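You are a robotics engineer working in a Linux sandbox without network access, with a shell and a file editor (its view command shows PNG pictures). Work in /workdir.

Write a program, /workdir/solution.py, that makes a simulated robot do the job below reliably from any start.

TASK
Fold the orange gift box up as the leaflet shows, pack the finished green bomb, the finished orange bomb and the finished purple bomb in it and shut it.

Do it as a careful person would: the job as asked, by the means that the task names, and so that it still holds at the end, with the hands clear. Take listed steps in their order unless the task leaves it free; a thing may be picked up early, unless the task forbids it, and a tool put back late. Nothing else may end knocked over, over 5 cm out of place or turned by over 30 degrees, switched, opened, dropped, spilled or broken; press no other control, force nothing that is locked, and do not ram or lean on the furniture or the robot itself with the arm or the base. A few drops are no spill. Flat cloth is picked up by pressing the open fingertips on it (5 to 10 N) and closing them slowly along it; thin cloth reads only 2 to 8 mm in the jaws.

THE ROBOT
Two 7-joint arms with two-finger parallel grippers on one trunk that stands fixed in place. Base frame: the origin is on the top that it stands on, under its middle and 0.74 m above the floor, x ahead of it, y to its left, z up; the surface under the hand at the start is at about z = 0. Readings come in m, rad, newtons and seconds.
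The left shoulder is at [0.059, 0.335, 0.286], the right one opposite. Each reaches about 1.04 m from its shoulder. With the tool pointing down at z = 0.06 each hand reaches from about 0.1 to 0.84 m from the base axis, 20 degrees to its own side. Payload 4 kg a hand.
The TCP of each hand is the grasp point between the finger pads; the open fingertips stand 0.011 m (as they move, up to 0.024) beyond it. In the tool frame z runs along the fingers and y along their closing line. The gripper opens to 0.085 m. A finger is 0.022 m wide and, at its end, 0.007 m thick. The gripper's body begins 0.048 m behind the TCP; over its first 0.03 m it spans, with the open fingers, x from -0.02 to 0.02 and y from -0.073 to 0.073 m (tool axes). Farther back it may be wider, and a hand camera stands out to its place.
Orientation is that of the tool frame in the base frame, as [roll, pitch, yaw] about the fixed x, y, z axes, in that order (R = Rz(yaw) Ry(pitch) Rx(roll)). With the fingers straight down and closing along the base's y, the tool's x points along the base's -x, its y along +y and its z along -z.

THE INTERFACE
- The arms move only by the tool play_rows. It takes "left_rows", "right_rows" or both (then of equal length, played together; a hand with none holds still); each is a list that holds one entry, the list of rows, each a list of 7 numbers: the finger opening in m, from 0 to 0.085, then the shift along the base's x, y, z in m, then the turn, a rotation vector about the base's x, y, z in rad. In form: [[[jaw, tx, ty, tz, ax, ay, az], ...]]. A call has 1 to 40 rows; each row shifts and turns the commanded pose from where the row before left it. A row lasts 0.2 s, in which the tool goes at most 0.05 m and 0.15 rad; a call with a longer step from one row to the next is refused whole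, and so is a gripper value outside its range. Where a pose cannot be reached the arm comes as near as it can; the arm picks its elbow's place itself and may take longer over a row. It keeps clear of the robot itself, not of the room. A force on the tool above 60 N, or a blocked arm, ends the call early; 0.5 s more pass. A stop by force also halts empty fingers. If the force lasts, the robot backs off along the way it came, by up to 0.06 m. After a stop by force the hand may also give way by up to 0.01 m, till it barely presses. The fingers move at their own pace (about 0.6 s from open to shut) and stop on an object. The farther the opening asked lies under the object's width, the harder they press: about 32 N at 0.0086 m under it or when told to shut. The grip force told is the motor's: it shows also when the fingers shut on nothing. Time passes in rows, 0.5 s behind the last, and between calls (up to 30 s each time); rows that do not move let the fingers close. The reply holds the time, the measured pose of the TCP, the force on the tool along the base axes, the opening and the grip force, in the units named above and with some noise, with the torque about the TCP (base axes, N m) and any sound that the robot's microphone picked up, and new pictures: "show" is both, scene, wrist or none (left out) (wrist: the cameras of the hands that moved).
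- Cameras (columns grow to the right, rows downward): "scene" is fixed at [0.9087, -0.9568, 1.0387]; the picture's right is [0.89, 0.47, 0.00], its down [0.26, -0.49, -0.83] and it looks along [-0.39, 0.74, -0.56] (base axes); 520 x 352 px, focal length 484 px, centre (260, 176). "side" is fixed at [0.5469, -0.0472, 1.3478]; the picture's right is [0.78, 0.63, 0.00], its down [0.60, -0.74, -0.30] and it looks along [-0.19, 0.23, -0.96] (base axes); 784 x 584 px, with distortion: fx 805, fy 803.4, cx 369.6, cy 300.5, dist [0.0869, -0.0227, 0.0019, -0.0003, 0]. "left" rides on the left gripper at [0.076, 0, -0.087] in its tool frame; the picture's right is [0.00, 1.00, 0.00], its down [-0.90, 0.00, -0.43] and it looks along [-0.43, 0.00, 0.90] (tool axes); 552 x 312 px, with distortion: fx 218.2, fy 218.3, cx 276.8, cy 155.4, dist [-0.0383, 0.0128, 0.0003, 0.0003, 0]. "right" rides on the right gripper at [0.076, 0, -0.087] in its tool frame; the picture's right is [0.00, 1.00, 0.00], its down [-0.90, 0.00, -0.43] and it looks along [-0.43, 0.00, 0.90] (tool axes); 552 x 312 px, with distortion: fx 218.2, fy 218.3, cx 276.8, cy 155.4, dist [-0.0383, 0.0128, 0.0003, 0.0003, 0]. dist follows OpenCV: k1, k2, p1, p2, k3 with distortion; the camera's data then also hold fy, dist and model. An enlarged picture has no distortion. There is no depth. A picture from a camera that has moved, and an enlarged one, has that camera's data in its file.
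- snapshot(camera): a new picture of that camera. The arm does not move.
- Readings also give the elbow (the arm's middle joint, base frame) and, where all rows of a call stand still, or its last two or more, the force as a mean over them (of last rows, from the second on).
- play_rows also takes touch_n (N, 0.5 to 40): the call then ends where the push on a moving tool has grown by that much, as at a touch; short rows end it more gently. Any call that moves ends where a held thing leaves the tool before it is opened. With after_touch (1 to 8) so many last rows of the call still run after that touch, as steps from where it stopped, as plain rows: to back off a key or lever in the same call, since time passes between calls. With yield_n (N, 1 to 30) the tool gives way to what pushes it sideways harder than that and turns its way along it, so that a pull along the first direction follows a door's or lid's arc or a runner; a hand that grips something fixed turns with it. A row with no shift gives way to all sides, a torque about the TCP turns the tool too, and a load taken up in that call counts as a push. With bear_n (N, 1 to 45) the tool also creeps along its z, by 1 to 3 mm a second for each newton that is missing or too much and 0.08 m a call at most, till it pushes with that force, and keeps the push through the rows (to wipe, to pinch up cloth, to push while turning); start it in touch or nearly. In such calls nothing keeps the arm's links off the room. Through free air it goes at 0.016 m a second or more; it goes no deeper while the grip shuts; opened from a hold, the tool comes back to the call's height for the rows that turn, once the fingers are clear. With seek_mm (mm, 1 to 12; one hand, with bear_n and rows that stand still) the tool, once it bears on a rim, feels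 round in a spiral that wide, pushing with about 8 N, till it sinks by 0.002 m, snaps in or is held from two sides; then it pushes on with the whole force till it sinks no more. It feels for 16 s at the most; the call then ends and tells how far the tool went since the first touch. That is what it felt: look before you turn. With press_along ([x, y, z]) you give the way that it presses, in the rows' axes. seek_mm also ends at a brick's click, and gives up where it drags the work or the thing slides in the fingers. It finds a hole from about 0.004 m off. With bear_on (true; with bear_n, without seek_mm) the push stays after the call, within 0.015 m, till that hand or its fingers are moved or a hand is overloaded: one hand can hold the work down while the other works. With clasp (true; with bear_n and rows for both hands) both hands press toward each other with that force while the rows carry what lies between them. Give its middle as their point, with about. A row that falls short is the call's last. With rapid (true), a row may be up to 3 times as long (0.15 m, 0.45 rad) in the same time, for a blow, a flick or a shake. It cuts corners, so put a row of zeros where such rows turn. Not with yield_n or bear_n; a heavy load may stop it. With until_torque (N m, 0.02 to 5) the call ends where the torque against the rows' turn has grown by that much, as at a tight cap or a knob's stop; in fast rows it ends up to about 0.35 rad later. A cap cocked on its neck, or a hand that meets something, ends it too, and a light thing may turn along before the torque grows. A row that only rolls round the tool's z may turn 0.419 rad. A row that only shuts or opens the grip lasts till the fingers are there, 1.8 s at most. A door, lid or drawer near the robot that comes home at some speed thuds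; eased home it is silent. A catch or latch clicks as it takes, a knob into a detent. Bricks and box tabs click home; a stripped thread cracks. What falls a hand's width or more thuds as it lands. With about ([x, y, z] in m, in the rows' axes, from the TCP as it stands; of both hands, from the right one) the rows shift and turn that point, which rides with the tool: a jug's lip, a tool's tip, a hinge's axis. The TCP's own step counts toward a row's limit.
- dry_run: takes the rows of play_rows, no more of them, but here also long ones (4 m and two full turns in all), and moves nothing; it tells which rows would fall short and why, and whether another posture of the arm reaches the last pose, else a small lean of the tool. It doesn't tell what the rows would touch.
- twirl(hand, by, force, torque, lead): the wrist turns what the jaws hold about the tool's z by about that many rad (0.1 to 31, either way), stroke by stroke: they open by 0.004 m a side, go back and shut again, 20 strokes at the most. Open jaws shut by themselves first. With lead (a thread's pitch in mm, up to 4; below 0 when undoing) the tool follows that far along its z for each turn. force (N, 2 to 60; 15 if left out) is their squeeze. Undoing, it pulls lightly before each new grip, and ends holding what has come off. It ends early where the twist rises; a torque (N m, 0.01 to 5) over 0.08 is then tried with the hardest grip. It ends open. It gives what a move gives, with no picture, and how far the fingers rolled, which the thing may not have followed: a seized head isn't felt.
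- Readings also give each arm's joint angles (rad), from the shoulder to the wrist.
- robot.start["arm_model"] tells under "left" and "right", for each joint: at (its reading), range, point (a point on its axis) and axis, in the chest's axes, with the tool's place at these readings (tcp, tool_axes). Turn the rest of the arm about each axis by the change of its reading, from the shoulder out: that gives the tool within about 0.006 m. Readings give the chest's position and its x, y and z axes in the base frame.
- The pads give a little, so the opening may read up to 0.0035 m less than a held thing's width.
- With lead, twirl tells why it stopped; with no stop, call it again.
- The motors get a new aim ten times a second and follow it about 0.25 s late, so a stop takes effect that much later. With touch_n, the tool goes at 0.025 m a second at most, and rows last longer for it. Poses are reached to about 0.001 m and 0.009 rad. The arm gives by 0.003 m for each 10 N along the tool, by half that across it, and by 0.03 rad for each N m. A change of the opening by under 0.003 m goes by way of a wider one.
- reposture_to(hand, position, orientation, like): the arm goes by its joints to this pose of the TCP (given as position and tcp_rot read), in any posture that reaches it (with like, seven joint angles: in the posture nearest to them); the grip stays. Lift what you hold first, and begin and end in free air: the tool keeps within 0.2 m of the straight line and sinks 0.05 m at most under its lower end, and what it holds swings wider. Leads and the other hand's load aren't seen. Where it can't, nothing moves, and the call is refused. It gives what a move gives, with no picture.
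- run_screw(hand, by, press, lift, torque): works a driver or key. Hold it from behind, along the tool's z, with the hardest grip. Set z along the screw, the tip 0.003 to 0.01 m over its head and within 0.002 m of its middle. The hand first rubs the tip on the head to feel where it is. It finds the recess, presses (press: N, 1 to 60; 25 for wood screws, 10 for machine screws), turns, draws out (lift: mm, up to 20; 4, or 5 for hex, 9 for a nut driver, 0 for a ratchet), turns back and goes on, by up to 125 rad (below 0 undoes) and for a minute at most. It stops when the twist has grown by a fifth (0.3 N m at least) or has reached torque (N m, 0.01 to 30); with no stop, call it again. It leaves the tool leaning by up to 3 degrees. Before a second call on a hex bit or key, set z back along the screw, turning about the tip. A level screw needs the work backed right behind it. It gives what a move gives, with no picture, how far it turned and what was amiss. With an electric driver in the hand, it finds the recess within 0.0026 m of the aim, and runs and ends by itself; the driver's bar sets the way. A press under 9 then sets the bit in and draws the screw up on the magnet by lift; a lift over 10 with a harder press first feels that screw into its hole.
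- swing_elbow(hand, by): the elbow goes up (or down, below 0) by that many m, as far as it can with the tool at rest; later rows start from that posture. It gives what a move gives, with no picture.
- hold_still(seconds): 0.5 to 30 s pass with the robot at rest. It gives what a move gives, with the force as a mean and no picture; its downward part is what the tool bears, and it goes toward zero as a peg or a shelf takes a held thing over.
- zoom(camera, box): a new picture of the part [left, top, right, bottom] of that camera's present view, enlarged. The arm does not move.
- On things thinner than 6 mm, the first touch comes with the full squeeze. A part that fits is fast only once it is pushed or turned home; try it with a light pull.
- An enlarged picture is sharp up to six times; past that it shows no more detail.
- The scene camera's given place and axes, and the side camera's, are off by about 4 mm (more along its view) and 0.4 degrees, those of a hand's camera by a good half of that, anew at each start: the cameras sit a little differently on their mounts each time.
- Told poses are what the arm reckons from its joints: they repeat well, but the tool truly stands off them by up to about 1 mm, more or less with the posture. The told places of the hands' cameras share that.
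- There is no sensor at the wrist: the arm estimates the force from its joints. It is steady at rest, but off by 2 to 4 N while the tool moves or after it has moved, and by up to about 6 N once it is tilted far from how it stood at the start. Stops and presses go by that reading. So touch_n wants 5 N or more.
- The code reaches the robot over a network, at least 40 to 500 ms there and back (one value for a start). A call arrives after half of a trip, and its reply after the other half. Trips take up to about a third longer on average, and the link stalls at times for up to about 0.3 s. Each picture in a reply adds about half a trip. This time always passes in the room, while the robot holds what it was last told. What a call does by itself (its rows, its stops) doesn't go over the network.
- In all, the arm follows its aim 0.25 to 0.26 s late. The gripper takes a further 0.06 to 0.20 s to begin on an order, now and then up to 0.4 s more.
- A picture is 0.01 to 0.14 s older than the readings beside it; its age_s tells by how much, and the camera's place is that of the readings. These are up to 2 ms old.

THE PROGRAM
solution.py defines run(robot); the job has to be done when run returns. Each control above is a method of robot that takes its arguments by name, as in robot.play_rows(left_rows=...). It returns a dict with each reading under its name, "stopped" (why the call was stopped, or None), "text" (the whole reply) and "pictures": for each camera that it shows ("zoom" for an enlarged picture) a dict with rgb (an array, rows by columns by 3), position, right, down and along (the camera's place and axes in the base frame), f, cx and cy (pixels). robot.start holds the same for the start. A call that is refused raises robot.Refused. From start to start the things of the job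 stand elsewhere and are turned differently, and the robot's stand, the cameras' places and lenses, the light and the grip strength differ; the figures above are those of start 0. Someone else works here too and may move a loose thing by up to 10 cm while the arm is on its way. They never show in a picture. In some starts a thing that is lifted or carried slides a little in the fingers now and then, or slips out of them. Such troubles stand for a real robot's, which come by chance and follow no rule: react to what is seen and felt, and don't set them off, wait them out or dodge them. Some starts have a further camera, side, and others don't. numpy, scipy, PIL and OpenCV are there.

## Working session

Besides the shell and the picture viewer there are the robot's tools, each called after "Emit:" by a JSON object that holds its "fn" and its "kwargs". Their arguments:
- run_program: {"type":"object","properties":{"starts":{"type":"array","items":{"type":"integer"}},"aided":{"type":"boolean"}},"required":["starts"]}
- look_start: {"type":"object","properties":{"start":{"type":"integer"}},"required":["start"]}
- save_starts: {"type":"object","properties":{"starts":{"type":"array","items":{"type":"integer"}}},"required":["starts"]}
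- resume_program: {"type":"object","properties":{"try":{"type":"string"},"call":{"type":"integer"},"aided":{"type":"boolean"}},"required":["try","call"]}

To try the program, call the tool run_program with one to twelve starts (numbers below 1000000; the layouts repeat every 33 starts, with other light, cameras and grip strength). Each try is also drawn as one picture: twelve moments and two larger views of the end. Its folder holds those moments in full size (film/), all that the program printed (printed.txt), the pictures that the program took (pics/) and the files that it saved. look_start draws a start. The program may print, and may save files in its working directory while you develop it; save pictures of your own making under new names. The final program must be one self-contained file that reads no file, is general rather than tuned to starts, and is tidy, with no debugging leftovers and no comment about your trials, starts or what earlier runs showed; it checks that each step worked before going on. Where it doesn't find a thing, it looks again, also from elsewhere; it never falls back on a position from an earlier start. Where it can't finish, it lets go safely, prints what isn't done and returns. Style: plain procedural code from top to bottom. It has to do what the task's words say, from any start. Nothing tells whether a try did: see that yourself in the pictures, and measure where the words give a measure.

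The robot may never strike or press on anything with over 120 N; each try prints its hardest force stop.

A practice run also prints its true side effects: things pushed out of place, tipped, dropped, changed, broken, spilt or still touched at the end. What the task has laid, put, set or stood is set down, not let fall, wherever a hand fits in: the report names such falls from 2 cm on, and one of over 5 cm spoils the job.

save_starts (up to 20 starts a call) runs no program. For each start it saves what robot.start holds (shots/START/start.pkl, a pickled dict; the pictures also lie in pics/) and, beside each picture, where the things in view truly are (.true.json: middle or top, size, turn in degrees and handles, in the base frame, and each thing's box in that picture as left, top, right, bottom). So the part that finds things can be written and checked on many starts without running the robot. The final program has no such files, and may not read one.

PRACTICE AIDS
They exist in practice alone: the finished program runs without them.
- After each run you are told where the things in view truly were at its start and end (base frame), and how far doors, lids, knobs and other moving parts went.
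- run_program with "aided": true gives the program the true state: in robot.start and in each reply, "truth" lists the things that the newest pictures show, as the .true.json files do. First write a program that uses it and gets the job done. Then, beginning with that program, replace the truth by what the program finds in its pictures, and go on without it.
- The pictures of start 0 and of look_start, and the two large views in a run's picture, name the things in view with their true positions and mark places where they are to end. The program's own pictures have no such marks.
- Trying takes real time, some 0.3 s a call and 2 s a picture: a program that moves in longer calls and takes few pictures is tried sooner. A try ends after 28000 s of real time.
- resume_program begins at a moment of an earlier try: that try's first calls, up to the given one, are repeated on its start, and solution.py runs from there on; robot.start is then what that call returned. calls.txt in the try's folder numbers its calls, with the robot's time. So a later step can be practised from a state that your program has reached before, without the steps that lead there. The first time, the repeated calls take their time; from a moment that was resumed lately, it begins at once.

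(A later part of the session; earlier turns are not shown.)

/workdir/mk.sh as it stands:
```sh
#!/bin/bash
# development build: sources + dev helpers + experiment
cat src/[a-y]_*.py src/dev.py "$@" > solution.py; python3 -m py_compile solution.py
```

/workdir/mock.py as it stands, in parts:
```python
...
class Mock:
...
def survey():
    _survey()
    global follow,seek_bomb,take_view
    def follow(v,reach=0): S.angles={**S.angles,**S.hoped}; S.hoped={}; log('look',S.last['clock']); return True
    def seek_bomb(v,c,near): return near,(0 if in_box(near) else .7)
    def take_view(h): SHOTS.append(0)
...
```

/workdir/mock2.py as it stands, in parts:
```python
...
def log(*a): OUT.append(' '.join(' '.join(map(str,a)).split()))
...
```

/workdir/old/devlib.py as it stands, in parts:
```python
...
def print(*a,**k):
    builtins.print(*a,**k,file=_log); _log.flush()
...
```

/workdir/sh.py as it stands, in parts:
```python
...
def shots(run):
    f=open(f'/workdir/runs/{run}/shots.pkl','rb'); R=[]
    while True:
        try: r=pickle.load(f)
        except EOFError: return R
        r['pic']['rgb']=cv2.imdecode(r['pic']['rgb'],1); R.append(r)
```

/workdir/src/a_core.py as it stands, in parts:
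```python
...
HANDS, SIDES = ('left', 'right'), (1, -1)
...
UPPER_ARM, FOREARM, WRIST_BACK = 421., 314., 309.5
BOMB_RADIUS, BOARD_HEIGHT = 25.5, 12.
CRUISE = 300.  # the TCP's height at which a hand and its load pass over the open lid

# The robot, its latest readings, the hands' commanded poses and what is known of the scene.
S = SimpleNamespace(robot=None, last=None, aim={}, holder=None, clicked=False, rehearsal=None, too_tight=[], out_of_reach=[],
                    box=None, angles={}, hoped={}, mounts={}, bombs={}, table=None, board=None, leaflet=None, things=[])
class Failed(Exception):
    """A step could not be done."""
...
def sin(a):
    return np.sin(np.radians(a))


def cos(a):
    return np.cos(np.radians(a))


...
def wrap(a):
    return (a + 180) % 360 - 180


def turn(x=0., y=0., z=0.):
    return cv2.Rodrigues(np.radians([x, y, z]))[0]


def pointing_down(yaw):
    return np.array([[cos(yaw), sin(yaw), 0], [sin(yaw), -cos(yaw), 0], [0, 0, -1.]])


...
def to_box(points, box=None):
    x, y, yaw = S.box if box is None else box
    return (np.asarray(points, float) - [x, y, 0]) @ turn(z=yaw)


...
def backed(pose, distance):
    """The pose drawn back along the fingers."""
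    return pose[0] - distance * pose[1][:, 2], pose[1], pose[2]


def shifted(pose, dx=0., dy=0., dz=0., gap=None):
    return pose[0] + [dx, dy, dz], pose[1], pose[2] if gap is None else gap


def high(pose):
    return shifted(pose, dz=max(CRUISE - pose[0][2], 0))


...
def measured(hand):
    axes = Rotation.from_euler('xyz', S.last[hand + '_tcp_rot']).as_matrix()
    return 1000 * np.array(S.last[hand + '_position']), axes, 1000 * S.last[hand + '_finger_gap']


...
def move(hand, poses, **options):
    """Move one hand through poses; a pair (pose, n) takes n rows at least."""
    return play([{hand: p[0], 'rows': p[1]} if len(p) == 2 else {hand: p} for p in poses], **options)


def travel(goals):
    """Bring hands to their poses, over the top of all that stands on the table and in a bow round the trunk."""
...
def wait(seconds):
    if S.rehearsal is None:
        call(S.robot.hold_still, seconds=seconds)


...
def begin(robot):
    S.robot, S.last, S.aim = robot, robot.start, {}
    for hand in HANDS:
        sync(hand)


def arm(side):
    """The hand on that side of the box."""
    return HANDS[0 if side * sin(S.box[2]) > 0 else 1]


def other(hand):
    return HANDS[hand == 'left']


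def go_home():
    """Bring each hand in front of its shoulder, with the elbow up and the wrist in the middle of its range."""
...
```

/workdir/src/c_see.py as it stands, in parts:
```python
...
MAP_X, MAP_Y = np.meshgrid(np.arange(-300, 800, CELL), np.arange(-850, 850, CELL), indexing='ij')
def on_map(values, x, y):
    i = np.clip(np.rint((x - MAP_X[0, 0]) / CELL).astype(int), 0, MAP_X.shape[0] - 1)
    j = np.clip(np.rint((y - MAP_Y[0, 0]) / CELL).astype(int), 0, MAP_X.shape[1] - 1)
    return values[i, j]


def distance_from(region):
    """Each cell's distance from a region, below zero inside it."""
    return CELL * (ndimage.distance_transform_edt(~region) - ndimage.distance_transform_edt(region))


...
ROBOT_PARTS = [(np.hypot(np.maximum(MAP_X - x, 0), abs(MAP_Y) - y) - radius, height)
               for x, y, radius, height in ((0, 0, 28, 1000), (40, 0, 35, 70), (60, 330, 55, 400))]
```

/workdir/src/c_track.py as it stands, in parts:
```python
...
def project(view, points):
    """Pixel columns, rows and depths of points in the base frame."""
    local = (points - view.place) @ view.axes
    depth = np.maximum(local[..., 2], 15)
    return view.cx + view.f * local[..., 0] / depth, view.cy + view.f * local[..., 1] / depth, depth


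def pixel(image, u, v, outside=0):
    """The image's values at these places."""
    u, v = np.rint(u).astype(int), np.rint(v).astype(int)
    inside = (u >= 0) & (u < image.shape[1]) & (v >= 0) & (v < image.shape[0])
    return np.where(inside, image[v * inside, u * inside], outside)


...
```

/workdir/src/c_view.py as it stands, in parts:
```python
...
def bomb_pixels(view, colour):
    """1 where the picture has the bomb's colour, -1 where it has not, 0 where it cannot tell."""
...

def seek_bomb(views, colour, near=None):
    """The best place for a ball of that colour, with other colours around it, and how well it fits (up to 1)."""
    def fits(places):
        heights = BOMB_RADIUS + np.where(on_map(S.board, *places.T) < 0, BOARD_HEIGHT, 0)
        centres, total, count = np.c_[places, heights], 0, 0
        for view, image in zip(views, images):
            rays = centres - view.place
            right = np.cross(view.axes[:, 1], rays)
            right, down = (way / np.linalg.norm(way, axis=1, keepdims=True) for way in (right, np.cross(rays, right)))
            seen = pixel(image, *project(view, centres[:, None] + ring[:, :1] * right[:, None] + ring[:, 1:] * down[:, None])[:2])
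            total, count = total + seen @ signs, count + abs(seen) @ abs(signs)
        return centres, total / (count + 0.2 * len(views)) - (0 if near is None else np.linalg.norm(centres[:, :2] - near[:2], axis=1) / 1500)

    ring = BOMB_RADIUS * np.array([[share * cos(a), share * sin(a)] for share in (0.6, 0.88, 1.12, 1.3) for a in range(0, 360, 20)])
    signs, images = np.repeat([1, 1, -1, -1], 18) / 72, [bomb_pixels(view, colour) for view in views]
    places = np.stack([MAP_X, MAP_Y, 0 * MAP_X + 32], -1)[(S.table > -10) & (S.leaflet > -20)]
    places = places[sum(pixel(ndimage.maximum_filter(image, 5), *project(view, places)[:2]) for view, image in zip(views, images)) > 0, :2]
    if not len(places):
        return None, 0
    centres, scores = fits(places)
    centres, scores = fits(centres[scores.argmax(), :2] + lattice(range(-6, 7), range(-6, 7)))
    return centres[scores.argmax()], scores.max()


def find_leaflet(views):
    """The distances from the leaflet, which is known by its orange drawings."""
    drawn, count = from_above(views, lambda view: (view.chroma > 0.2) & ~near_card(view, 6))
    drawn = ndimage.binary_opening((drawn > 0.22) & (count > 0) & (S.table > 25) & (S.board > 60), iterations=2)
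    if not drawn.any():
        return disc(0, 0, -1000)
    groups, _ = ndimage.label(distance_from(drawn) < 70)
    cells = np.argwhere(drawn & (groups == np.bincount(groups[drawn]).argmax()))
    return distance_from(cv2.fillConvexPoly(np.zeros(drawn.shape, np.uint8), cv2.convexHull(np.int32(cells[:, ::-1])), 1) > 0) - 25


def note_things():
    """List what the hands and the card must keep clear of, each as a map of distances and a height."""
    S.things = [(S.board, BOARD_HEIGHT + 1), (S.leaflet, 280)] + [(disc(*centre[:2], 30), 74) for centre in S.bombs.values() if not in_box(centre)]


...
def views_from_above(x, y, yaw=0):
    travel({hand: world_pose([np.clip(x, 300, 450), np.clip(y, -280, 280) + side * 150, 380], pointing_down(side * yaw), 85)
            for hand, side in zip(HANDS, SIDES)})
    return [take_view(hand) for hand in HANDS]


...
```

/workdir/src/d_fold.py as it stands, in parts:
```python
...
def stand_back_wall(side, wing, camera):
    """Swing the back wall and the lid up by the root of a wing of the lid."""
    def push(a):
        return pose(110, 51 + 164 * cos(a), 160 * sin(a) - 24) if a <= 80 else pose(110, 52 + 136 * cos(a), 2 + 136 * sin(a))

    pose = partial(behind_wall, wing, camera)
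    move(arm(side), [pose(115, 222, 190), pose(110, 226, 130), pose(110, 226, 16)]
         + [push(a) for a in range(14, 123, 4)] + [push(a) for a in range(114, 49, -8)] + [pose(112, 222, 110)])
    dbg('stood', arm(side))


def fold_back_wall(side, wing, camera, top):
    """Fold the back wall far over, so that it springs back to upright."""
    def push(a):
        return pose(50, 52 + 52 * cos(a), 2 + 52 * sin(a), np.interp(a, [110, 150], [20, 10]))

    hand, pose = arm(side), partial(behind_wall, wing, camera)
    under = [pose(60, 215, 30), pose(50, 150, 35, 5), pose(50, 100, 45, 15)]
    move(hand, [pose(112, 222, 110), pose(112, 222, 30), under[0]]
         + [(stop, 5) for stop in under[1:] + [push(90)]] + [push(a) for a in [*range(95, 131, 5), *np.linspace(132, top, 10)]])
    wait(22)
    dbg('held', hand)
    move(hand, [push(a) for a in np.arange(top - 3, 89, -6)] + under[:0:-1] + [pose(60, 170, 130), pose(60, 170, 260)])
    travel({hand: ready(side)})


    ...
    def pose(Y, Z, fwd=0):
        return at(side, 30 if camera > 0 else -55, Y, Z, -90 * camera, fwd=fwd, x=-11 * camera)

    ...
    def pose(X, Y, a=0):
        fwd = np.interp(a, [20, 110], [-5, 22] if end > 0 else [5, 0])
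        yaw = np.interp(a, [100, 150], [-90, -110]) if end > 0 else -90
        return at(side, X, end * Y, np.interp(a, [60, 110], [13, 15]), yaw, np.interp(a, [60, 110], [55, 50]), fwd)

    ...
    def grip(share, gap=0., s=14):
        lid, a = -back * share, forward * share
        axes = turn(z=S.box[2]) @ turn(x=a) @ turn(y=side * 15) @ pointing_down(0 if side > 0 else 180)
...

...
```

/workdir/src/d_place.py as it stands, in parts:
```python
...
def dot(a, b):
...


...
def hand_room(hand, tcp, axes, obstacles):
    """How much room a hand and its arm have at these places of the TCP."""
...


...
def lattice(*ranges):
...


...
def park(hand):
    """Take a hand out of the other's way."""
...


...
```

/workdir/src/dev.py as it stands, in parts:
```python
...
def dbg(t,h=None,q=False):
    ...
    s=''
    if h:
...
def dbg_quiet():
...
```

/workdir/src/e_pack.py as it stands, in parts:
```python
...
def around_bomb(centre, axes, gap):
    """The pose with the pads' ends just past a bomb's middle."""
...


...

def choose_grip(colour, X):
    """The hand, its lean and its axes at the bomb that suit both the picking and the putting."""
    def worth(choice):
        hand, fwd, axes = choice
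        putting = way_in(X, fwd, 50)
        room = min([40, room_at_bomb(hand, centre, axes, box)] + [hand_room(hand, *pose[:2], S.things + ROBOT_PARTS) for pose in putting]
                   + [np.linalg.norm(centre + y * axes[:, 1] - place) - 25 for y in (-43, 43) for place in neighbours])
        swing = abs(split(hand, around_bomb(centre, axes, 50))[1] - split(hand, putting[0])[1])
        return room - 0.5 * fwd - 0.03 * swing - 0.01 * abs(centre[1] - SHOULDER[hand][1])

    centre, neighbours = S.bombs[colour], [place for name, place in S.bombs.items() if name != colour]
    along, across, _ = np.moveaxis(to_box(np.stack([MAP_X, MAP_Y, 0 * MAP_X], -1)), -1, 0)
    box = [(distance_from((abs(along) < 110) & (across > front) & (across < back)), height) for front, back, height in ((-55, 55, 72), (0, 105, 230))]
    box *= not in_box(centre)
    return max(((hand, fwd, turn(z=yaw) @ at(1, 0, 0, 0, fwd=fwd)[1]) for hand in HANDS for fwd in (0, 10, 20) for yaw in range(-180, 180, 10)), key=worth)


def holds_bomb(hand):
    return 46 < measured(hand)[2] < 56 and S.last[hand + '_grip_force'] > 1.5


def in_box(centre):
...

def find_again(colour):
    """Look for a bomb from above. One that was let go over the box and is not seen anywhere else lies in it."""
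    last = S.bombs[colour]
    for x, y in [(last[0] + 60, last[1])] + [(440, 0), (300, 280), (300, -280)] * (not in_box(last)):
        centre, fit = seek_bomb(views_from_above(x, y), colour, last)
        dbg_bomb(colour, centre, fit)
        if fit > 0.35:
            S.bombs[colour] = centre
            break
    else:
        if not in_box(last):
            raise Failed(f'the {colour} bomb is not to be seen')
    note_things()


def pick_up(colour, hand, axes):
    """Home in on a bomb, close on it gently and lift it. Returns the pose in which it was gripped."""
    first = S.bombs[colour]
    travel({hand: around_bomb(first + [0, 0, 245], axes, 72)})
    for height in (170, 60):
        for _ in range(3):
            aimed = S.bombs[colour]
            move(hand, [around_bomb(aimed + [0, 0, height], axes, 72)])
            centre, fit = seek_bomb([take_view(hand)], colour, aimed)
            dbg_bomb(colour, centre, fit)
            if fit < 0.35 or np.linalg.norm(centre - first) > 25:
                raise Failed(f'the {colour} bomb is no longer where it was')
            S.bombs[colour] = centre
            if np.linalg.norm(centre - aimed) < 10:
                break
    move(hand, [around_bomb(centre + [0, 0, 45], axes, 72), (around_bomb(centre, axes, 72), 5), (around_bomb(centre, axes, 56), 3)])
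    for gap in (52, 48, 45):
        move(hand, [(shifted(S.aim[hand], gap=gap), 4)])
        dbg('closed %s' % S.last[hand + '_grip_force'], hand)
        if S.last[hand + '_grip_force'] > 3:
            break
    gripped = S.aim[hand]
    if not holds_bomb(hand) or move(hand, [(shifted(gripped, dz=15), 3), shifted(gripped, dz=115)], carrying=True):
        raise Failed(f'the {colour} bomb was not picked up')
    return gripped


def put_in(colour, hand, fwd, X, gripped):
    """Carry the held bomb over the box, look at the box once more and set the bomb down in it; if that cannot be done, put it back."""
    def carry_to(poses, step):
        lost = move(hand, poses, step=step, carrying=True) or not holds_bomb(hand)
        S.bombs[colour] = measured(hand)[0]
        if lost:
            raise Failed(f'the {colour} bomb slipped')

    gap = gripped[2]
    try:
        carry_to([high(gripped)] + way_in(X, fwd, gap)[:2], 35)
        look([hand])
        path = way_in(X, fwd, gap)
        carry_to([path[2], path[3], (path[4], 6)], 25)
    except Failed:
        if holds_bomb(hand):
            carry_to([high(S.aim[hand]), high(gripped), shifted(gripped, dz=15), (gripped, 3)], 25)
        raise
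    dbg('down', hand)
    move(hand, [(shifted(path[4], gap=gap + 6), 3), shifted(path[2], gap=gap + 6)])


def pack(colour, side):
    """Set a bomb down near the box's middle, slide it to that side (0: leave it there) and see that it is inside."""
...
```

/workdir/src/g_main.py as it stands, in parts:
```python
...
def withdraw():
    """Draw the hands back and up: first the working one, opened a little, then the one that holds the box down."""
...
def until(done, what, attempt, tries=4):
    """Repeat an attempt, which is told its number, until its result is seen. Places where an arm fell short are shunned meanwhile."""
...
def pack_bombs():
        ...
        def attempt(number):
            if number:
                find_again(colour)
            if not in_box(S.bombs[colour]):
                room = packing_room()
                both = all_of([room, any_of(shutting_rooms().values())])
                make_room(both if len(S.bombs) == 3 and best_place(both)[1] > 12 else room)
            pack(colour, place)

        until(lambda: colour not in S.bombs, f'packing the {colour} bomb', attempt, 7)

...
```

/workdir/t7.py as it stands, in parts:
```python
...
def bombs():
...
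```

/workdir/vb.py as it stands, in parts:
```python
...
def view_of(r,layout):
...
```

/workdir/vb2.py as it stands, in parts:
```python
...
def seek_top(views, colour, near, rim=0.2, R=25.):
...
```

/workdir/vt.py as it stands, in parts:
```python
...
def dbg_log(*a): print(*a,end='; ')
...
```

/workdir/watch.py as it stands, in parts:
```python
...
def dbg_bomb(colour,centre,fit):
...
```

```bash
cd /workdir && cat > vb3.py <<'E'
from vb2 import *
R=shots('061_start100')
for i in range(100,150):
    r,q=R[i:i+2]
    if (r['hand'],q['hand'])!=HANDS or r['last']['clock']!=q['last']['clock'] or r['last']['left_position'][2]<.35: continue
    V=[view_of(r,1),view_of(q,1)]
    for c,P in q['truth']['bombs'].items():
        near,fit=seek_bomb(V,c,P)
        if near is None: print(i,c,None); continue
        cen,t,f1,f0=seek_top(V,c,near)
        print(i,c[:3],P,(V[0].place+V[1].place)[:2]/2,'ring %.2f'%fit,near-P,cen-P,t,'tip %.2f up %.2f'%(f1,f0))
E
python3 vb3.py; python3 vb2.py 0.2 25
```

```text
100 green None
100 ora [242. 231.  38.] [ 453.5 -159.6] ring 0.72 [ 0.   1.  -0.5] [ 0.  -1.  -0.5] [ 62. 300.] tip 0.91 up 0.87
100 pur [208. 314.  38.] [ 453.5 -159.6] ring 0.67 [-2.   4.  -0.5] [-2.   2.  -0.5] [ 62. 270.] tip 0.92 up 0.90
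102 gre [262.  -6.  28.] [413.1 143.4] ring 0.63 [-1.  -5.  -2.5] [-1.  -7.  -2.5] [62. 90.] tip 0.90 up 0.85
102 ora [242. 231.  38.] [413.1 143.4] ring 0.73 [ 1.   0.  -0.5] [ 1.  -2.  -0.5] [ 62. 350.] tip 0.91 up 0.94
102 pur [208. 314.  38.] [413.1 143.4] ring 0.72 [ 0.  -1.  -0.5] [ 0.  -1.  -0.5] [ 62. 330.] tip 0.91 up 0.90
104 gre [262.  -6.  28.] [ 445.6 -229.5] ring 0.39 [-2.   0.  -2.5] [-4.  -6.  -2.5] [62. 90.] tip 0.70 up 0.55
104 ora [242. 231.  38.] [ 445.6 -229.5] ring 0.75 [ 1.  -2.  -0.5] [ 1.  -2.  -0.5] [ 62. 300.] tip 0.94 up 0.89
104 pur [208. 314.  38.] [ 445.6 -229.5] ring 0.61 [-1.   1.  -0.5] [-3.   1.  -0.5] [ 62. 340.] tip 0.95 up 0.89
110 gre [262.  -4.  28.] [ 448.8 -220.1] ring 0.40 [-4.   1.  -2.5] [-2.  -3.  -2.5] [62. 90.] tip 0.83 up 0.63
110 ora [242. 231.  38.] [ 448.8 -220.1] ring 0.70 [-1.  -1.  -0.5] [ 1.  -1.  -0.5] [ 62. 300.] tip 0.90 up 0.86
110 pur [208. 314.  38.] [ 448.8 -220.1] ring 0.62 [-3.   1.  -0.5] [-3.   1.  -0.5] [ 62. 340.] tip 0.96 up 0.92
112 gre [262.  -4.  28.] [397.   -7.7] ring 0.59 [-3.  -3.  -2.5] [-1.  -5.  -2.5] [62. 90.] tip 0.89 up 0.80
112 ora [242. 231.  38.] [397.   -7.7] ring 0.76 [-1.   0.  -0.5] [ 1.  -2.  -0.5] [ 62. 320.] tip 0.92 up 0.93
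112 pur [208. 314.  38.] [397.   -7.7] ring 0.72 [-1.   1.  -0.5] [-3.   1.  -0.5] [ 62. 330.] tip 0.92 up 0.91
118 gre [262.  -1.  28.] [ 448.6 -220.8] ring 0.40 [-2.   0.  -2.5] [-2.  -4.  -2.5] [62. 90.] tip 0.84 up 0.65
118 ora [242. 231.  38.] [ 448.6 -220.8] ring 0.73 [ 1.   0.  -0.5] [-1.   0.  -0.5] [ 62. 300.] tip 0.92 up 0.87
118 pur [208. 314.  38.] [ 448.6 -220.8] ring 0.61 [-2.   3.  -0.5] [-2.   1.  -0.5] [ 62. 280.] tip 0.95 up 0.92
120 gre [262.  -1.  28.] [394.   -6.8] ring 0.56 [-4.  -3.  -2.5] [-2.  -5.  -2.5] [62. 90.] tip 0.90 up 0.79
120 ora [242. 231.  38.] [394.   -6.8] ring 0.77 [ 0.   0.  -0.5] [ 0.   0.  -0.5] [ 62. 310.] tip 0.92 up 0.91
120 pur [208. 314.  38.] [394.   -6.8] ring 0.72 [-1.   0.  -0.5] [-1.   0.  -0.5] [ 62. 310.] tip 0.94 up 0.93
126 gre [262.   0.  28.] [ 448.5 -220.9] ring 0.40 [-2.   0.  -2.5] [-4.  -6.  -2.5] [62. 90.] tip 0.83 up 0.64
126 ora [242. 231.  38.] [ 448.5 -220.9] ring 0.72 [-1.   0.  -0.5] [-1.  -2.  -0.5] [ 62. 300.] tip 0.94 up 0.88
126 pur [208. 314.  38.] [ 448.5 -220.9] ring 0.62 [-1.   2.  -0.5] [-1.   0.  -0.5] [ 62. 280.] tip 0.95 up 0.92
128 gre [262.   0.  28.] [394.7  -4.1] ring 0.58 [-1.  -2.  -2.5] [-1.  -6.  -2.5] [62. 90.] tip 0.89 up 0.78
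128 ora [242. 231.  38.] [394.7  -4.1] ring 0.76 [ 0.   0.  -0.5] [ 0.   0.  -0.5] [ 62. 310.] tip 0.92 up 0.91
128 pur [208. 314.  38.] [394.7  -4.1] ring 0.73 [-1.   0.  -0.5] [-1.   0.  -0.5] [ 62. 330.] tip 0.95 up 0.91
134 gre [262.   2.  28.] [ 449.  -220.1] ring 0.40 [-3.  -2.  -2.5] [-3.  -6.  -2.5] [62. 90.] tip 0.83 up 0.61
134 ora [242. 231.  38.] [ 449.  -220.1] ring 0.74 [-1.  -1.  -0.5] [-1.  -1.  -0.5] [ 62. 300.] tip 0.91 up 0.87
134 pur [208. 314.  38.] [ 449.  -220.1] ring 0.64 [-2.   3.  -0.5] [-2.   1.  -0.5] [ 62. 280.] tip 0.96 up 0.92
136 gre [262.   2.  28.] [395.   -2.4] ring 0.58 [-3.  -3.  -2.5] [-1.  -5.  -2.5] [62. 80.] tip 0.90 up 0.80
136 ora [242. 231.  38.] [395.   -2.4] ring 0.77 [ 1.   0.  -0.5] [ 1.  -2.  -0.5] [ 62. 310.] tip 0.92 up 0.93
136 pur [208. 314.  38.] [395.   -2.4] ring 0.71 [-1.   0.  -0.5] [-1.   0.  -0.5] [ 62. 330.] tip 0.94 up 0.92
142 gre [262.   3.  28.] [ 448.5 -221.2] ring 0.40 [-2.   1.  -2.5] [-4.  -5.  -2.5] [62. 90.] tip 0.84 up 0.64
142 ora [242. 231.  38.] [ 448.5 -221.2] ring 0.74 [-1.  -1.  -0.5] [-1.  -1.  -0.5] [ 62. 300.] tip 0.90 up 0.86
142 pur [208. 314.  38.] [ 448.5 -221.2] ring 0.62 [-2.   2.  -0.5] [-2.   0.  -0.5] [ 62. 330.] tip 0.95 up 0.92
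144 gre [262.   3.  28.] [395.2  -2.3] ring 0.59 [ 0.  -3.  -2.5] [ 0.  -5.  -2.5] [62. 90.] tip 0.87 up 0.77
144 ora [242. 231.  38.] [395.2  -2.3] ring 0.77 [ 1.   1.  -0.5] [ 1.  -1.  -0.5] [ 62. 300.] tip 0.92 up 0.92
144 pur [208. 314.  38.] [395.2  -2.3] ring 0.73 [-1.   0.  -0.5] [-1.   0.  -0.5] [ 62. 300.] tip 0.92 up 0.91
061_start100 100 green none [262.  -6.  28.]
062_start101 24 gre [141.   4.  24.] ring 0.40 [ 2.  -2.   1.5] [ 0.  -4.   1.5] [110. 110.] tip 0.85 up 0.52
062_start101 24 ora [275. 180.  35.] ring 0.44 [-4.  -4.   2.5] [-4.  -2.   2.5] [110.  20.] tip 0.88 up 0.55
062_start101 32 ora [275. 180.  35.] ring 0.44 [-5.  -2.   2.5] [-5.  -2.   2.5] [110.  20.] tip 0.88 up 0.60
062_start101 34 ora [275. 180.  35.] ring 0.44 [-4.  -2.   2.5] [-4.  -2.   2.5] [110.  20.] tip 0.87 up 0.56
062_start106 13 gre [236. 242.  35.] ring 0.21 [-1.  10.   2.5] [ 1.  -2.   2.5] [110. 100.] tip 0.79 up 0.36
062_start106 17 gre [236. 242.  35.] ring 0.31 [0.  2.  2.5] [ 2.  -2.   2.5] [110. 110.] tip 0.82 up 0.41
062_start106 23 gre [236. 242.  35.] ring 0.16 [-3.  18.  -9.5] [-1.   2.  -9.5] [110. 100.] tip 0.51 up 0.26
062_start106 27 gre [236. 242.  35.] ring 0.31 [1.  2.  2.5] [ 3.  -2.   2.5] [110. 100.] tip 0.80 up 0.42
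062_start106 33 green none [236. 242.  35.]
062_start106 37 gre [236. 242.  35.] ring 0.29 [-1.   3.   2.5] [ 1.  -1.   2.5] [110. 100.] tip 0.82 up 0.42
062_start109 17 ora [151. 275.  35.] ring 0.22 [-14.    9.   -9.5] [-8.  -1.  -9.5] [110. 100.] tip 0.58 up 0.41
062_start122 35 pur [252. 534.  36.] ring 0.17 [-28.    9.    1.5] [-32.   11.    1.5] [150. 350.] tip 0.49 up 0.27
20
UP 0.40 0.19 0.17 start106 33 purple
UP 0.03 0.86 0.68 start122 13 purple
UP 0.03 0.89 0.69 start106 27 purple
UP 0.03 0.85 0.65 start101 15 purple
UP 0.02 0.88 0.73 start103 15 orange
UP 0.02 0.88 0.77 start122 13 orange
UP 0.02 0.90 0.71 start106 23 purple
UP 0.02 0.91 0.71 start106 17 purple
```

```bash
cd /workdir && python3 - <<'E'
import re
def sub(path, a, b, n=1):
    s=open(path).read(); assert s.count(a)>=1, (path,a); open(path,'w').write(s.replace(a,b) if n==0 else s.replace(a,b,n))
# 1: travel to first poses
sub('src/d_fold.py',"""    pose = partial(behind_wall, wing, camera)
    move(arm(side), [pose(115, 222, 190), pose""","""    pose = partial(behind_wall, wing, camera)
    travel({arm(side): pose(115, 222, 190)})
    move(arm(side), [pose(115, 222, 190), pose""")
sub('src/d_fold.py',"""    move(hand, [pose(112, 222, 110), pose(112, 222, 30), under[0]]""","""    travel({hand: pose(112, 222, 110)})
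    move(hand, [pose(112, 222, 110), pose(112, 222, 30), under[0]]""")
# 2: seeing how a bomb lies
sub('src/c_view.py','''def seek_bomb(views, colour, near=None):
    """The best place for a ball of that colour, with other colours around it, and how well it fits (up to 1)."""
    def fits(places):
        heights = BOMB_RADIUS + np.where(on_map(S.board, *places.T) < 0, BOARD_HEIGHT, 0)
        centres, total, count = np.c_[places, heights], 0, 0
        for view, image in zip(views, images):
            rays = centres - view.place
            right = np.cross(view.axes[:, 1], rays)
            right, down = (way / np.linalg.norm(way, axis=1, keepdims=True) for way in (right, np.cross(rays, right)))
            seen =''','''def resting(places):
    """The middles of bombs that rest at these places."""
    return np.c_[places, BOMB_RADIUS + np.where(on_map(S.board, *places.T) < 8, BOARD_HEIGHT, 0)]


def sight_axes(view, points):
    """The ways to the right, down and ahead as the camera looks at these points."""
    rays = points - view.place
    right = np.cross(view.axes[:, 1], rays)
    return [way / np.linalg.norm(way, axis=-1, keepdims=True) for way in (right, np.cross(rays, right), rays)]


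def seek_bomb(views, colour, near=None):
    """The best place for a ball of that colour, with other colours around it, and how well it fits (up to 1)."""
    def fits(places):
        centres, total, count = resting(places), 0, 0
        for view, image in zip(views, images):
            right, down, _ = sight_axes(view, centres)
            seen =''')
sub('src/c_view.py','''def find_leaflet(views):''','''def seek_lie(views, colour, near):
    """Fit the part of a bomb that its cup leaves bare. Returns its middle, its tilt, the heading of its top and the overlap (up to 1)."""
    lies = np.r_[[[0, 0]], lattice(BOMB_TILTS, range(0, 360, 10))]
    tops = np.c_[sin(lies[:, 0]) * cos(lies[:, 1]), sin(lies[:, 0]) * sin(lies[:, 1]), cos(lies[:, 0])]
    centres, spots = resting(near[:2] + lattice(*[range(-20, 21, 2)] * 2)), lattice(*[np.linspace(-1.25, 1.25, 26)] * 2)
    depth, both, either = 1 - dot(spots, spots), 0, 1
    for view in views:
        right, down, ahead = sight_axes(view, near)
        across = spots @ [right, down]
        bare = np.float32((depth > 0) & ((across - np.sqrt(abs(depth)) * ahead) @ tops.T > -0.2))
        image, (u, v, distance) = np.float32(bomb_pixels(view, colour)), project(view, near)
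        found = np.argwhere(image > 0)[:, ::-1]
        found = found[np.hypot(*(found - [u, v]).T) < 38 * view.f / distance]
        if len(found) > 20:
            cv2.fillConvexPoly(image, cv2.convexHull(np.int32(found)), 1)
        seen = pixel(image, *project(view, centres[:, None] + 25 * across)[:2])
        both, either = both + np.float32(seen > 0) @ bare, either + (seen > 0).sum(1, keepdims=True) + np.float32(seen < 0) @ bare
    fits = both / either
    i, j = np.unravel_index((fits - 0.07 * (lies[:, 0] > 0)).argmax(), fits.shape)
    return centres[i], *lies[j], fits[i, j]


def find_leaflet(views):''')
sub('src/a_core.py',"""BOMB_RADIUS, BOARD_HEIGHT = 25.5, 12.
""","""BOMB_RADIUS, BOARD_HEIGHT = 25.5, 12.
BOMB_TILTS = (62, 110)  # a fallen bomb rests on its cup's side, or on the cup's rim and the ball
""")
s=open('src/e_pack.py').read()
s=s.replace('''def choose_grip(colour, X):''','''def box_obstacles():
    """The open box's tray and lid, each as a map of distances and a height."""
    X, Y, _ = np.moveaxis(to_box(np.stack([MAP_X, MAP_Y, 0 * MAP_X], -1)), -1, 0)
    return [(distance_from((abs(X) < 110) & (Y > front) & (Y < back)), height) for front, back, height in ((-55, 55, 72), (0, 105, 230))]


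def choose_grip(colour, X):''')
a=s.index("    along, across, _ = np.moveaxis"); b=s.index("    return max(((hand, fwd, turn(z=yaw)")
s=s[:a]+"    box = [] if in_box(centre) else box_obstacles()\n"+s[b:]
s=s.replace("46 < measured(hand)[2] < 56 and","46 < measured(hand)[2] < 60 and")
a=s.index("def find_again"); b=s.index("def pick_up")
s=s[:a]+'''def find_again(colour):
    """Look for a bomb from above; returns its tilt and the heading of its top. One let go over the box and not seen elsewhere lies in it."""
    last, lie = S.bombs[colour], None
    for x, y in [(last[0] + 60, last[1])] + [(440, 0), (300, 280), (300, -280)] * (not in_box(last)):
        views = views_from_above(x, y)
        centre, fit = seek_bomb(views, colour, last)
        dbg_bomb(colour, centre, fit)
        if fit > 0.35 and in_box(centre):
            lie = centre, 0, 0, 1
        elif fit > 0.08 and not in_box(centre):
            views += views_from_above(centre[0] + 60, centre[1])
            lie = seek_lie(views[2:], colour, seek_bomb(views, colour, centre)[0])
            dbg_bomb(colour, lie[0], lie[3])
            dbg_log('lie', lie[1:3])
        if lie and lie[3] > 0.68:
            S.bombs[colour] = lie[0]
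            note_things()
            return lie[1:3]
    if not in_box(last):
        raise Failed(f'the {colour} bomb is not to be seen')
    note_things()
    return 0, 0


def close_on_bomb(hand, gap):
    """Close the fingers from this opening, in small steps, until they press lightly. Tells whether they then hold a bomb."""
    move(hand, [(shifted(S.aim[hand], gap=gap), 4)])
    while S.last[hand + '_grip_force'] < 4 and gap > 44:
        gap -= (6 - S.last[hand + '_grip_force']) / 4
        move(hand, [shifted(S.aim[hand], gap=gap), (shifted(S.aim[hand], gap=gap), 2)])
        dbg('closed %s at %.1f' % (S.last[hand + '_grip_force'], gap), hand)
    return holds_bomb(hand)


def stand_up(colour):
    """Grip a fallen bomb across its axis, turn it toward upright as far as the hand can lean, and set it down on a free spot."""
    def around(centre, yaw, lean, gap=50):
        axes = turn(z=yaw) @ turn(y=-lean) @ pointing_down(0)
        return around_bomb(centre + 4.5 * axes[:, 2], axes, gap)

    def room(hand, centre, yaw, lean):
        return np.min([hand_room(hand, *around(centre + [0, 0, z], yaw, lean)[:2], obstacles) for z in (0, 130, 270)], 0)

    def worths(goal_yaw):
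        margin = np.min([free, room(hand, spots, goal_yaw, end), room(hand, spots, goal_yaw, 0)], 0)
        return np.minimum(margin, 25) - 0.03 * np.linalg.norm(spots - centre, axis=1) - 0.03 * abs(wrap(goal_yaw - yaw))

    (tilt, heading), centre = find_again(colour), S.bombs[colour]
    if not tilt:
        return
    obstacles = [thing for thing in S.things if on_map(thing[0], *centre[:2]) > 0] + box_obstacles() + ROBOT_PARTS
    grips = [(hand, heading + 90 - 90 * way, lean, np.clip(lean + way * tilt, -45, 55)) for hand in HANDS for way in SIDES for lean in range(-45, 56, 10)]
    hand, yaw, lean, end = max(grips, key=lambda grip: min(room(grip[0], centre, *grip[1:3]), 12) + 0.25 * abs(grip[3] - grip[2]) - 0.02 * abs(grip[3]))
    spots = np.stack([MAP_X, MAP_Y, 0 * MAP_X + 31], -1)[::5, ::5].reshape(-1, 3)
    free = np.min([on_map(distance, *spots.T[:2]) for distance in (S.table, S.board, *(thing[0] for thing in obstacles))], 0) - 60
    goal_yaw = max(range(0, 360, 15), key=lambda goal_yaw: worths(goal_yaw).max())
    start = around(centre, yaw, lean, 80)
    dbg_log('stand', hand, yaw, lean, end, room(hand, centre, yaw, lean), goal_yaw, worths(goal_yaw).max(), spots[worths(goal_yaw).argmax()])
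    park(other(hand))
    travel({hand: high(backed(start, 70))})
    move(hand, [backed(start, 70), (start, 6)])
    if not close_on_bomb(hand, 60):
        raise Failed(f'the fallen {colour} bomb was not gripped')
    goal = around(spots[worths(goal_yaw).argmax()], goal_yaw, end, S.aim[hand][2])
    move(hand, [(shifted(S.aim[hand], dz=15), 3), high(S.aim[hand])])
    travel({hand: high(goal)})
    if holds_bomb(hand):
        S.bombs[colour], opened = goal[0], shifted(goal, gap=goal[2] + 12)
        move(hand, [shifted(goal, dz=20), (goal, 4), (opened, 6), (backed(opened, 70), 4), high(backed(opened, 70))])


'''+s[b:]
a=s.index("    move(hand, [around_bomb(centre + [0, 0, 45], axes, 72)"); b=s.index("def put_in")
s=s[:a]+'''    move(hand, [around_bomb(centre + [0, 0, 45], axes, 72), (around_bomb(centre, axes, 72), 5), (around_bomb(centre, axes, 57), 3)])
    holding, gripped = close_on_bomb(hand, 57), S.aim[hand]
    if not holding or move(hand, [(shifted(gripped, dz=15), 3), shifted(gripped, dz=115)], carrying=True):
        raise Failed(f'the {colour} bomb was not picked up')
    return gripped


'''+s[b:]
open('src/e_pack.py','w').write(s)
sub('src/g_main.py','''            if number:
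                find_again(colour)
            if not''','''            fallen = number and find_again(colour)[0]
            if not''')
sub('src/g_main.py','''            pack(colour, place)

        until(lambda: colour not in S.bombs, f'packing the {colour} bomb', attempt, 7)''','''            if fallen:
                stand_up(colour)
            else:
                pack(colour, place)

        until(lambda: colour not in S.bombs, f'packing the {colour} bomb', attempt, 8)''')
E
sed -n '/^def pack(/,$p' src/e_pack.py
```

```text
def pack(colour, side):
    """Set a bomb down near the box's middle, slide it to that side (0: leave it there) and see that it is inside."""
    def finger(X, Z):
        return at(side, X, 0, Z, fwd=fwd, y=-7)

    hand, fwd, axes = choose_grip(colour, 15 * side)
    dbg('grip %s %s %s %.0f' % (colour, hand, fwd, angle_of(*axes[:2, 0])))
    park(other(hand))
    if in_box(S.bombs[colour]):
        travel({hand: way_in(0, fwd, 0)[1]})
    else:
        put_in(colour, hand, fwd, 15 * side, pick_up(colour, hand, axes))
    if side:
        move(hand, [finger(-25, 135), finger(-25, 17), (finger(31, 17), 10), finger(20, 17), finger(0, 135)])
    move(hand, [way_in(0, fwd, 0)[1]])
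    find_again(colour)
    if in_box(S.bombs[colour]):
        del S.bombs[colour]
```

```bash
cd /workdir && python3 - <<'E'
def sub(path, a, b):
    s=open(path).read(); assert s.count(a)==1, (path,a); open(path,'w').write(s.replace(a,b))
sub('src/c_view.py',"        return None, 0\n","        return near, -1\n")
sub('src/e_pack.py','''        elif fit > 0.08 and not in_box(centre):
            views += views_from_above(centre[0] + 60, centre[1])
            lie = seek_lie(views[2:], colour, seek_bomb(views, colour, centre)[0])''','''        elif fit > (0.1 if in_box(last) else -0.1) and not in_box(centre):
            views = views_from_above(centre[0] + 60, centre[1])
            lie = seek_lie(views, colour, seek_bomb(views, colour, centre)[0])''')
E
cat > exb.py <<'E'
def tell(tag,colour):
    dbg_quiet(); take_view('left'); t=T[f'finished {colour} bomb']; log(tag,colour,np.array(t['centre'])*1000,'tilt',t['tilt'])
def run(robot):
    begin(robot); go_home(); survey()
    rng=np.random.default_rng(int(abs(S.box[0])*100))
    for n,colour in enumerate(('green','orange','purple')[:2]):
        try:
            c=S.bombs[colour]; hand,fwd,axes=choose_grip(colour,0); park(other(hand))
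            g=pick_up(colour,hand,axes)
            way=rng.choice([-1,1]); low=(40,22)[n]
            tilt=turn(*(axes[:,1]*way*(42,40)[n]))@axes
            move(hand,[(g[0]+[0,0,115]+rng.uniform(-1,1,3)*[20,20,0],tilt,g[2])],roughly=True); move(hand,[shifted(S.aim[hand],dz=low-115)],roughly=True); move(hand,[(shifted(S.aim[hand],gap=70),4)]); wait(3); withdraw()
            for k in range(3):
                fallen=find_again(colour)[0]; t=T[f'finished {colour} bomb']; log('STATE',colour,np.array(t['centre'])*1000,'tilt',t['tilt'],'seen',fallen)
                if not fallen: break
                try: stand_up(colour)
                except Failed as why: log('FAILED',why); withdraw()
        except Failed as why:
            log('FAILED',why); withdraw()
E
cat > mock3.py <<'E'
"""kinematic test of stand_up on random falls"""
import sys; args=sys.argv[1:]; sys.argv=sys.argv[:1]
exec(open('mock2.py').read())
def dbg_log(*a): print('   ',*[np.round(x,0) if isinstance(x,(float,np.ndarray)) else x for x in a])
for N in map(int,args):
    begin(Mock()); S.table=None; go_home(); survey(); S.box=np.array([380.,-160,90]) if N not in(14,25,28,29,10,22,31) else np.array([280.,-100,90])
    for k in range(5):
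        WORST.clear(); c=np.r_[S.bombs['orange'][:2]+rng.uniform(-170,170,2),25]; lie=rng.choice([62,110,110]),rng.uniform(0,360); S.bombs['green']=c; note_things()
        if on_map(S.table,*c[:2])<5 or c[0]<60: continue
        find_again=lambda colour: lie; holds_bomb=lambda h:True; t=time.time(); print(N,c.round(),np.round(lie))
        stand_up('green'); print('    cpu %.1f'%(time.time()-t),WORST)
E
./mk.sh watch.py && sed -n '/^class Mock/,/^def dbg_look/p' mock.py && python3 mock3.py 1 2 10 14 30
```

```text
class Mock:
    class Refused(Exception): pass
    def __init__(s):
        s.p={h:[np.array([.38,k*.33,.32]),pointing_down(0),.085] for h,k in zip(HANDS,(1,-1))}; s.t=0; s.n=0; s.ball={h:False for h in HANDS}; s.start=s.reply(); s.rec=None
    def reply(s,stopped=None):
        r=dict(stopped=stopped,text='click',clock=s.t)
        for h,(p,ax,g) in s.p.items():
            reach=1000*p-WRIST_BACK*ax[:,2]-SHOULDER[h]; L=np.linalg.norm(reach); out=reach/L; up=np.array([0,0,1])-out*out[2]; run=(UPPER_ARM**2-FOREARM**2+L*L)/2/L
            ball=.044<g<.0485
            r.update({h+'_position':p,h+'_tcp_rot':Rotation.from_matrix(ax).as_euler('xyz'),h+'_finger_gap':.05 if ball else g,h+'_grip_force':5*ball,h+'_contact_force':[0,0,0],
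                      h+'_elbow':(SHOULDER[h]+run*out+up/np.linalg.norm(up)*np.sqrt(max(UPPER_ARM**2-run**2,0)))/1000})
        return r
    def play_rows(s,touch_n=None,left_rows=None,right_rows=None,**k):
        for h,rows in zip(HANDS,(left_rows,right_rows)):
            for r in (rows or [[]])[0]:
                assert np.linalg.norm(r[1:4])<=.05 and np.linalg.norm(r[4:])<=.15 and 0<=r[0]<=.085,r
                s.p[h]=[s.p[h][0]+r[1:4],Rotation.from_rotvec(r[4:]).as_matrix()@s.p[h][1],r[0]]
        s.t+=.5+.2*len((left_rows or right_rows)[0]); return s.reply('changed by' if touch_n else None)
    def hold_still(s,seconds): s.t+=seconds; return s.reply()
    def reposture_to(s,hand,position,**k): s.p[hand][:2]=np.array(position),pointing_down(0); return s.reply()
    def snapshot(s,camera):
        s.n+=1; return {'pictures':{camera:R[min((s.n-1)//2,3)]['pics'][camera]}}
    def swing_elbow(s,**k): return s.reply()
    def zoom(s,**k): return {}
def dbg_look(*a): pass
1 [289. 153.  25.] [62.  6.]
    stand left 6.0 -45 17 24.0 45 19.0 [380. 290.  31.]
    cpu 1.4 {}
1 [349. 371.  25.] [ 62. 218.]
    stand right 398.0 25 -37 10.0 15 14.0 [120. 110.  31.]
    cpu 1.7 {}
1 [320. 246.  25.] [110. 294.]
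    stand right 474.0 55 -45 7.0 135 17.0 [380.  30.  31.]
    cpu 1.5 {('reach', 'stand_up<<module>'): (-8, 'r', array([339.,  71., 300.]))}
1 [ 73. 353.  25.] [110.  12.]
    stand left 12.0 -45 55 -41.0 105 3.0 [400. 330.  31.]
    cpu 1.8 {('reach', 'travel<park'): (-8, 'r', array([339.,  71., 300.])), ('hit', 'travel<stand_up'): (-48, 'l', array([ 76., 353., 300.])), ('hit', 'stand_up<<module>'): (-48, 'l', array([ 76., 353.,  28.])), ('reach', 'stand_up<<module>'): (-10, 'l', array([ 76., 353.,  80.])), ('reach', 'close_on_bomb<stand_up'): (-7, 'l', array([ 76., 353.,  28.])), ('hit', 'close_on_bomb<stand_up'): (-48, 'l', array([ 76., 353.,  28.]))}
1 [320. 121.  25.] [ 62. 195.]
    stand left 195.0 -45 17 23.0 195 20.0 [160.  50.  31.]
    cpu 1.5 {}
2 [196. 151.  25.] [110.  10.]
    stand right 10.0 -5 55 11.0 345 5.0 [360.  50.  31.]
    cpu 1.5 {('reach', 'stand_up<<module>'): (-18, 'r', array([294.,  68.,  79.]))}
2 [136. 235.  25.] [110. 222.]
    stand left 222.0 -45 55 -14.0 195 12.0 [260.  30.  31.]
    cpu 1.9 {('reach', 'travel<park'): (-18, 'r', array([294.,  68., 300.])), ('hit', 'travel<stand_up'): (-24, 'l', array([ 97., 200., 300.])), ('reach', 'travel<stand_up'): (-47, 'l', array([ 97., 200., 300.])), ('reach', 'stand_up<<module>'): (-47, 'l', array([ 97., 200., 263.])), ('hit', 'stand_up<<module>'): (-24, 'l', array([ 97., 200., 263.])), ('reach', 'close_on_bomb<stand_up'): (-10, 'l', array([134., 233.,  28.]))}
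2 [224. 346.  25.] [110. 353.]
    stand left 353.0 -45 55 36.0 210 7.0 [340.  50.  31.]
    cpu 1.5 {}
2 [327. 228.  25.] [110. 140.]
    stand right 140.0 -25 55 -17.0 150 6.0 [360.  50.  31.]
    cpu 1.4 {('reach', 'travel<stand_up'): (-45, 'r', array([303., 248., 300.])), ('reach', 'stand_up<<module>'): (-27, 'r', array([303., 248.,  92.])), ('reach', 'close_on_bomb<stand_up'): (-4, 'r', array([326., 229.,  29.]))}
2 [140. 252.  25.] [110. 189.]
    stand right 189.0 25 55 12.0 180 6.0 [160.  10.  31.]
    cpu 1.5 {}
10 [137. 207.  25.] [110. 336.]
    stand right 336.0 -5 55 -5.0 330 -1.0 [-180. -610.   31.]
    cpu 1.5 {('reach', 'stand_up<<module>'): (-1, 'r', array([138., 207., 300.])), ('reach', 'close_on_bomb<stand_up'): (-1, 'r', array([138., 207.,  29.])), ('reach', 'travel<stand_up'): (-63, 'r', array([  69., -361.,  300.])), ('hit', 'travel<stand_up'): (-100, 'r', array([  69., -361.,  300.]))}
10 [154. 236.  25.] [110. 116.]
    stand right 116.0 5 55 -15.0 105 -1.0 [-260. -510.   31.]
    cpu 1.4 {('hit', 'travel<stand_up'): (-88, 'r', array([   5., -374.,  300.])), ('reach', 'travel<stand_up'): (-76, 'r', array([  66., -324.,  300.])), ('reach', 'stand_up<<module>'): (-11, 'r', array([154., 236., 300.])), ('hit', 'stand_up<<module>'): (-9, 'r', array([154., 236., 300.])), ('reach', 'close_on_bomb<stand_up'): (-11, 'r', array([154., 236.,  29.])), ('hit', 'close_on_bomb<stand_up'): (-9, 'r', array([154., 236.,  29.]))}
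10 [234. 157.  25.] [110. 320.]
    stand right 500.0 55 -45 -6.0 75 3.0 [ 280. -510.   31.]
    cpu 1.4 {('hit', 'travel<stand_up'): (-59, 'r', array([  73., -344.,  300.]))}
10 [109. 254.  25.] [110.  30.]
    stand left 30.0 -45 55 -12.0 60 -11.0 [320. 310.  31.]
    cpu 1.7 {('hit', 'stand_up<<module>'): (-12, 'l', array([112., 255.,  28.])), ('reach', 'stand_up<<module>'): (-45, 'l', array([286., 251.,  79.])), ('reach', 'close_on_bomb<stand_up'): (-3, 'l', array([112., 255.,  28.])), ('hit', 'close_on_bomb<stand_up'): (-12, 'l', array([112., 255.,  28.])), ('hit', 'travel<stand_up'): (-12, 'l', array([112., 255., 300.]))}
10 [315. 310.  25.] [ 62. 316.]
    stand right 496.0 55 -7 43.0 60 -2.0 [ 280. -510.   31.]
    cpu 1.4 {}
14 [301.  75.  25.] [62. 54.]
    stand left 54.0 -35 27 35.0 195 19.0 [280. 110.  31.]
    cpu 1.4 {}
14 [434. 232.  25.] [110.  19.]
    stand left 19.0 -35 55 10.0 60 5.0 [380. 350.  31.]
    cpu 1.4 {('reach', 'travel<stand_up'): (-4, 'l', array([474., 245., 300.])), ('reach', 'stand_up<<module>'): (-42, 'l', array([346., 291.,  79.]))}
14 [419.  28.  25.] [62. 33.]
    stand left 33.0 -15 47 15.0 195 4.0 [280.  90.  31.]
    cpu 1.4 {}
14 [478.  63.  25.] [110.  72.]
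    stand left 72.0 15 55 21.0 60 1.0 [380. 350.  31.]
    cpu 1.3 {('reach', 'stand_up<<module>'): (-42, 'l', array([346., 291.,  79.]))}
14 [601.  85.  25.] [110.  38.]
    stand left 38.0 -5 55 13.0 60 -1.0 [380. 350.  31.]
    cpu 1.5 {('reach', 'stand_up<<module>'): (-42, 'l', array([346., 291.,  79.]))}
30 [ 293. -201.   25.] [110. 344.]
    stand left 524.0 -25 -45 -37.0 75 18.0 [ 160. -130.   31.]
    cpu 1.5 {}
30 [ 249. -371.   25.] [110. 223.]
    stand right 223.0 15 55 -0.0 240 19.0 [ 420. -410.   31.]
    cpu 1.3 {('reach', 'stand_up<<module>'): (-14, 'r', array([ 250., -371.,   29.])), ('reach', 'close_on_bomb<stand_up'): (-14, 'r', array([ 250., -371.,   29.])), ('hit', 'stand_up<<module>'): (-1, 'r', array([ 454., -351.,   79.]))}
30 [ 417. -193.   25.] [ 62. 273.]
    stand right 453.0 55 -7 -44.0 90 21.0 [ 540. -230.   31.]
    cpu 1.5 {('reach', 'stand_up<<module>'): (-18, 'r', array([ 418., -197.,   27.])), ('reach', 'close_on_bomb<stand_up'): (-18, 'r', array([ 418., -197.,   27.]))}
30 [ 248. -336.   25.] [110. 283.]
    stand right 283.0 -35 55 -1.0 240 18.0 [ 420. -410.   31.]
    cpu 1.3 {('hit', 'stand_up<<module>'): (-1, 'r', array([ 454., -351.,   79.]))}
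30 [ 220. -266.   25.] [110. 336.]
    stand left 516.0 5 -45 -4.0 75 18.0 [ 140. -150.   31.]
    cpu 1.4 {}
```

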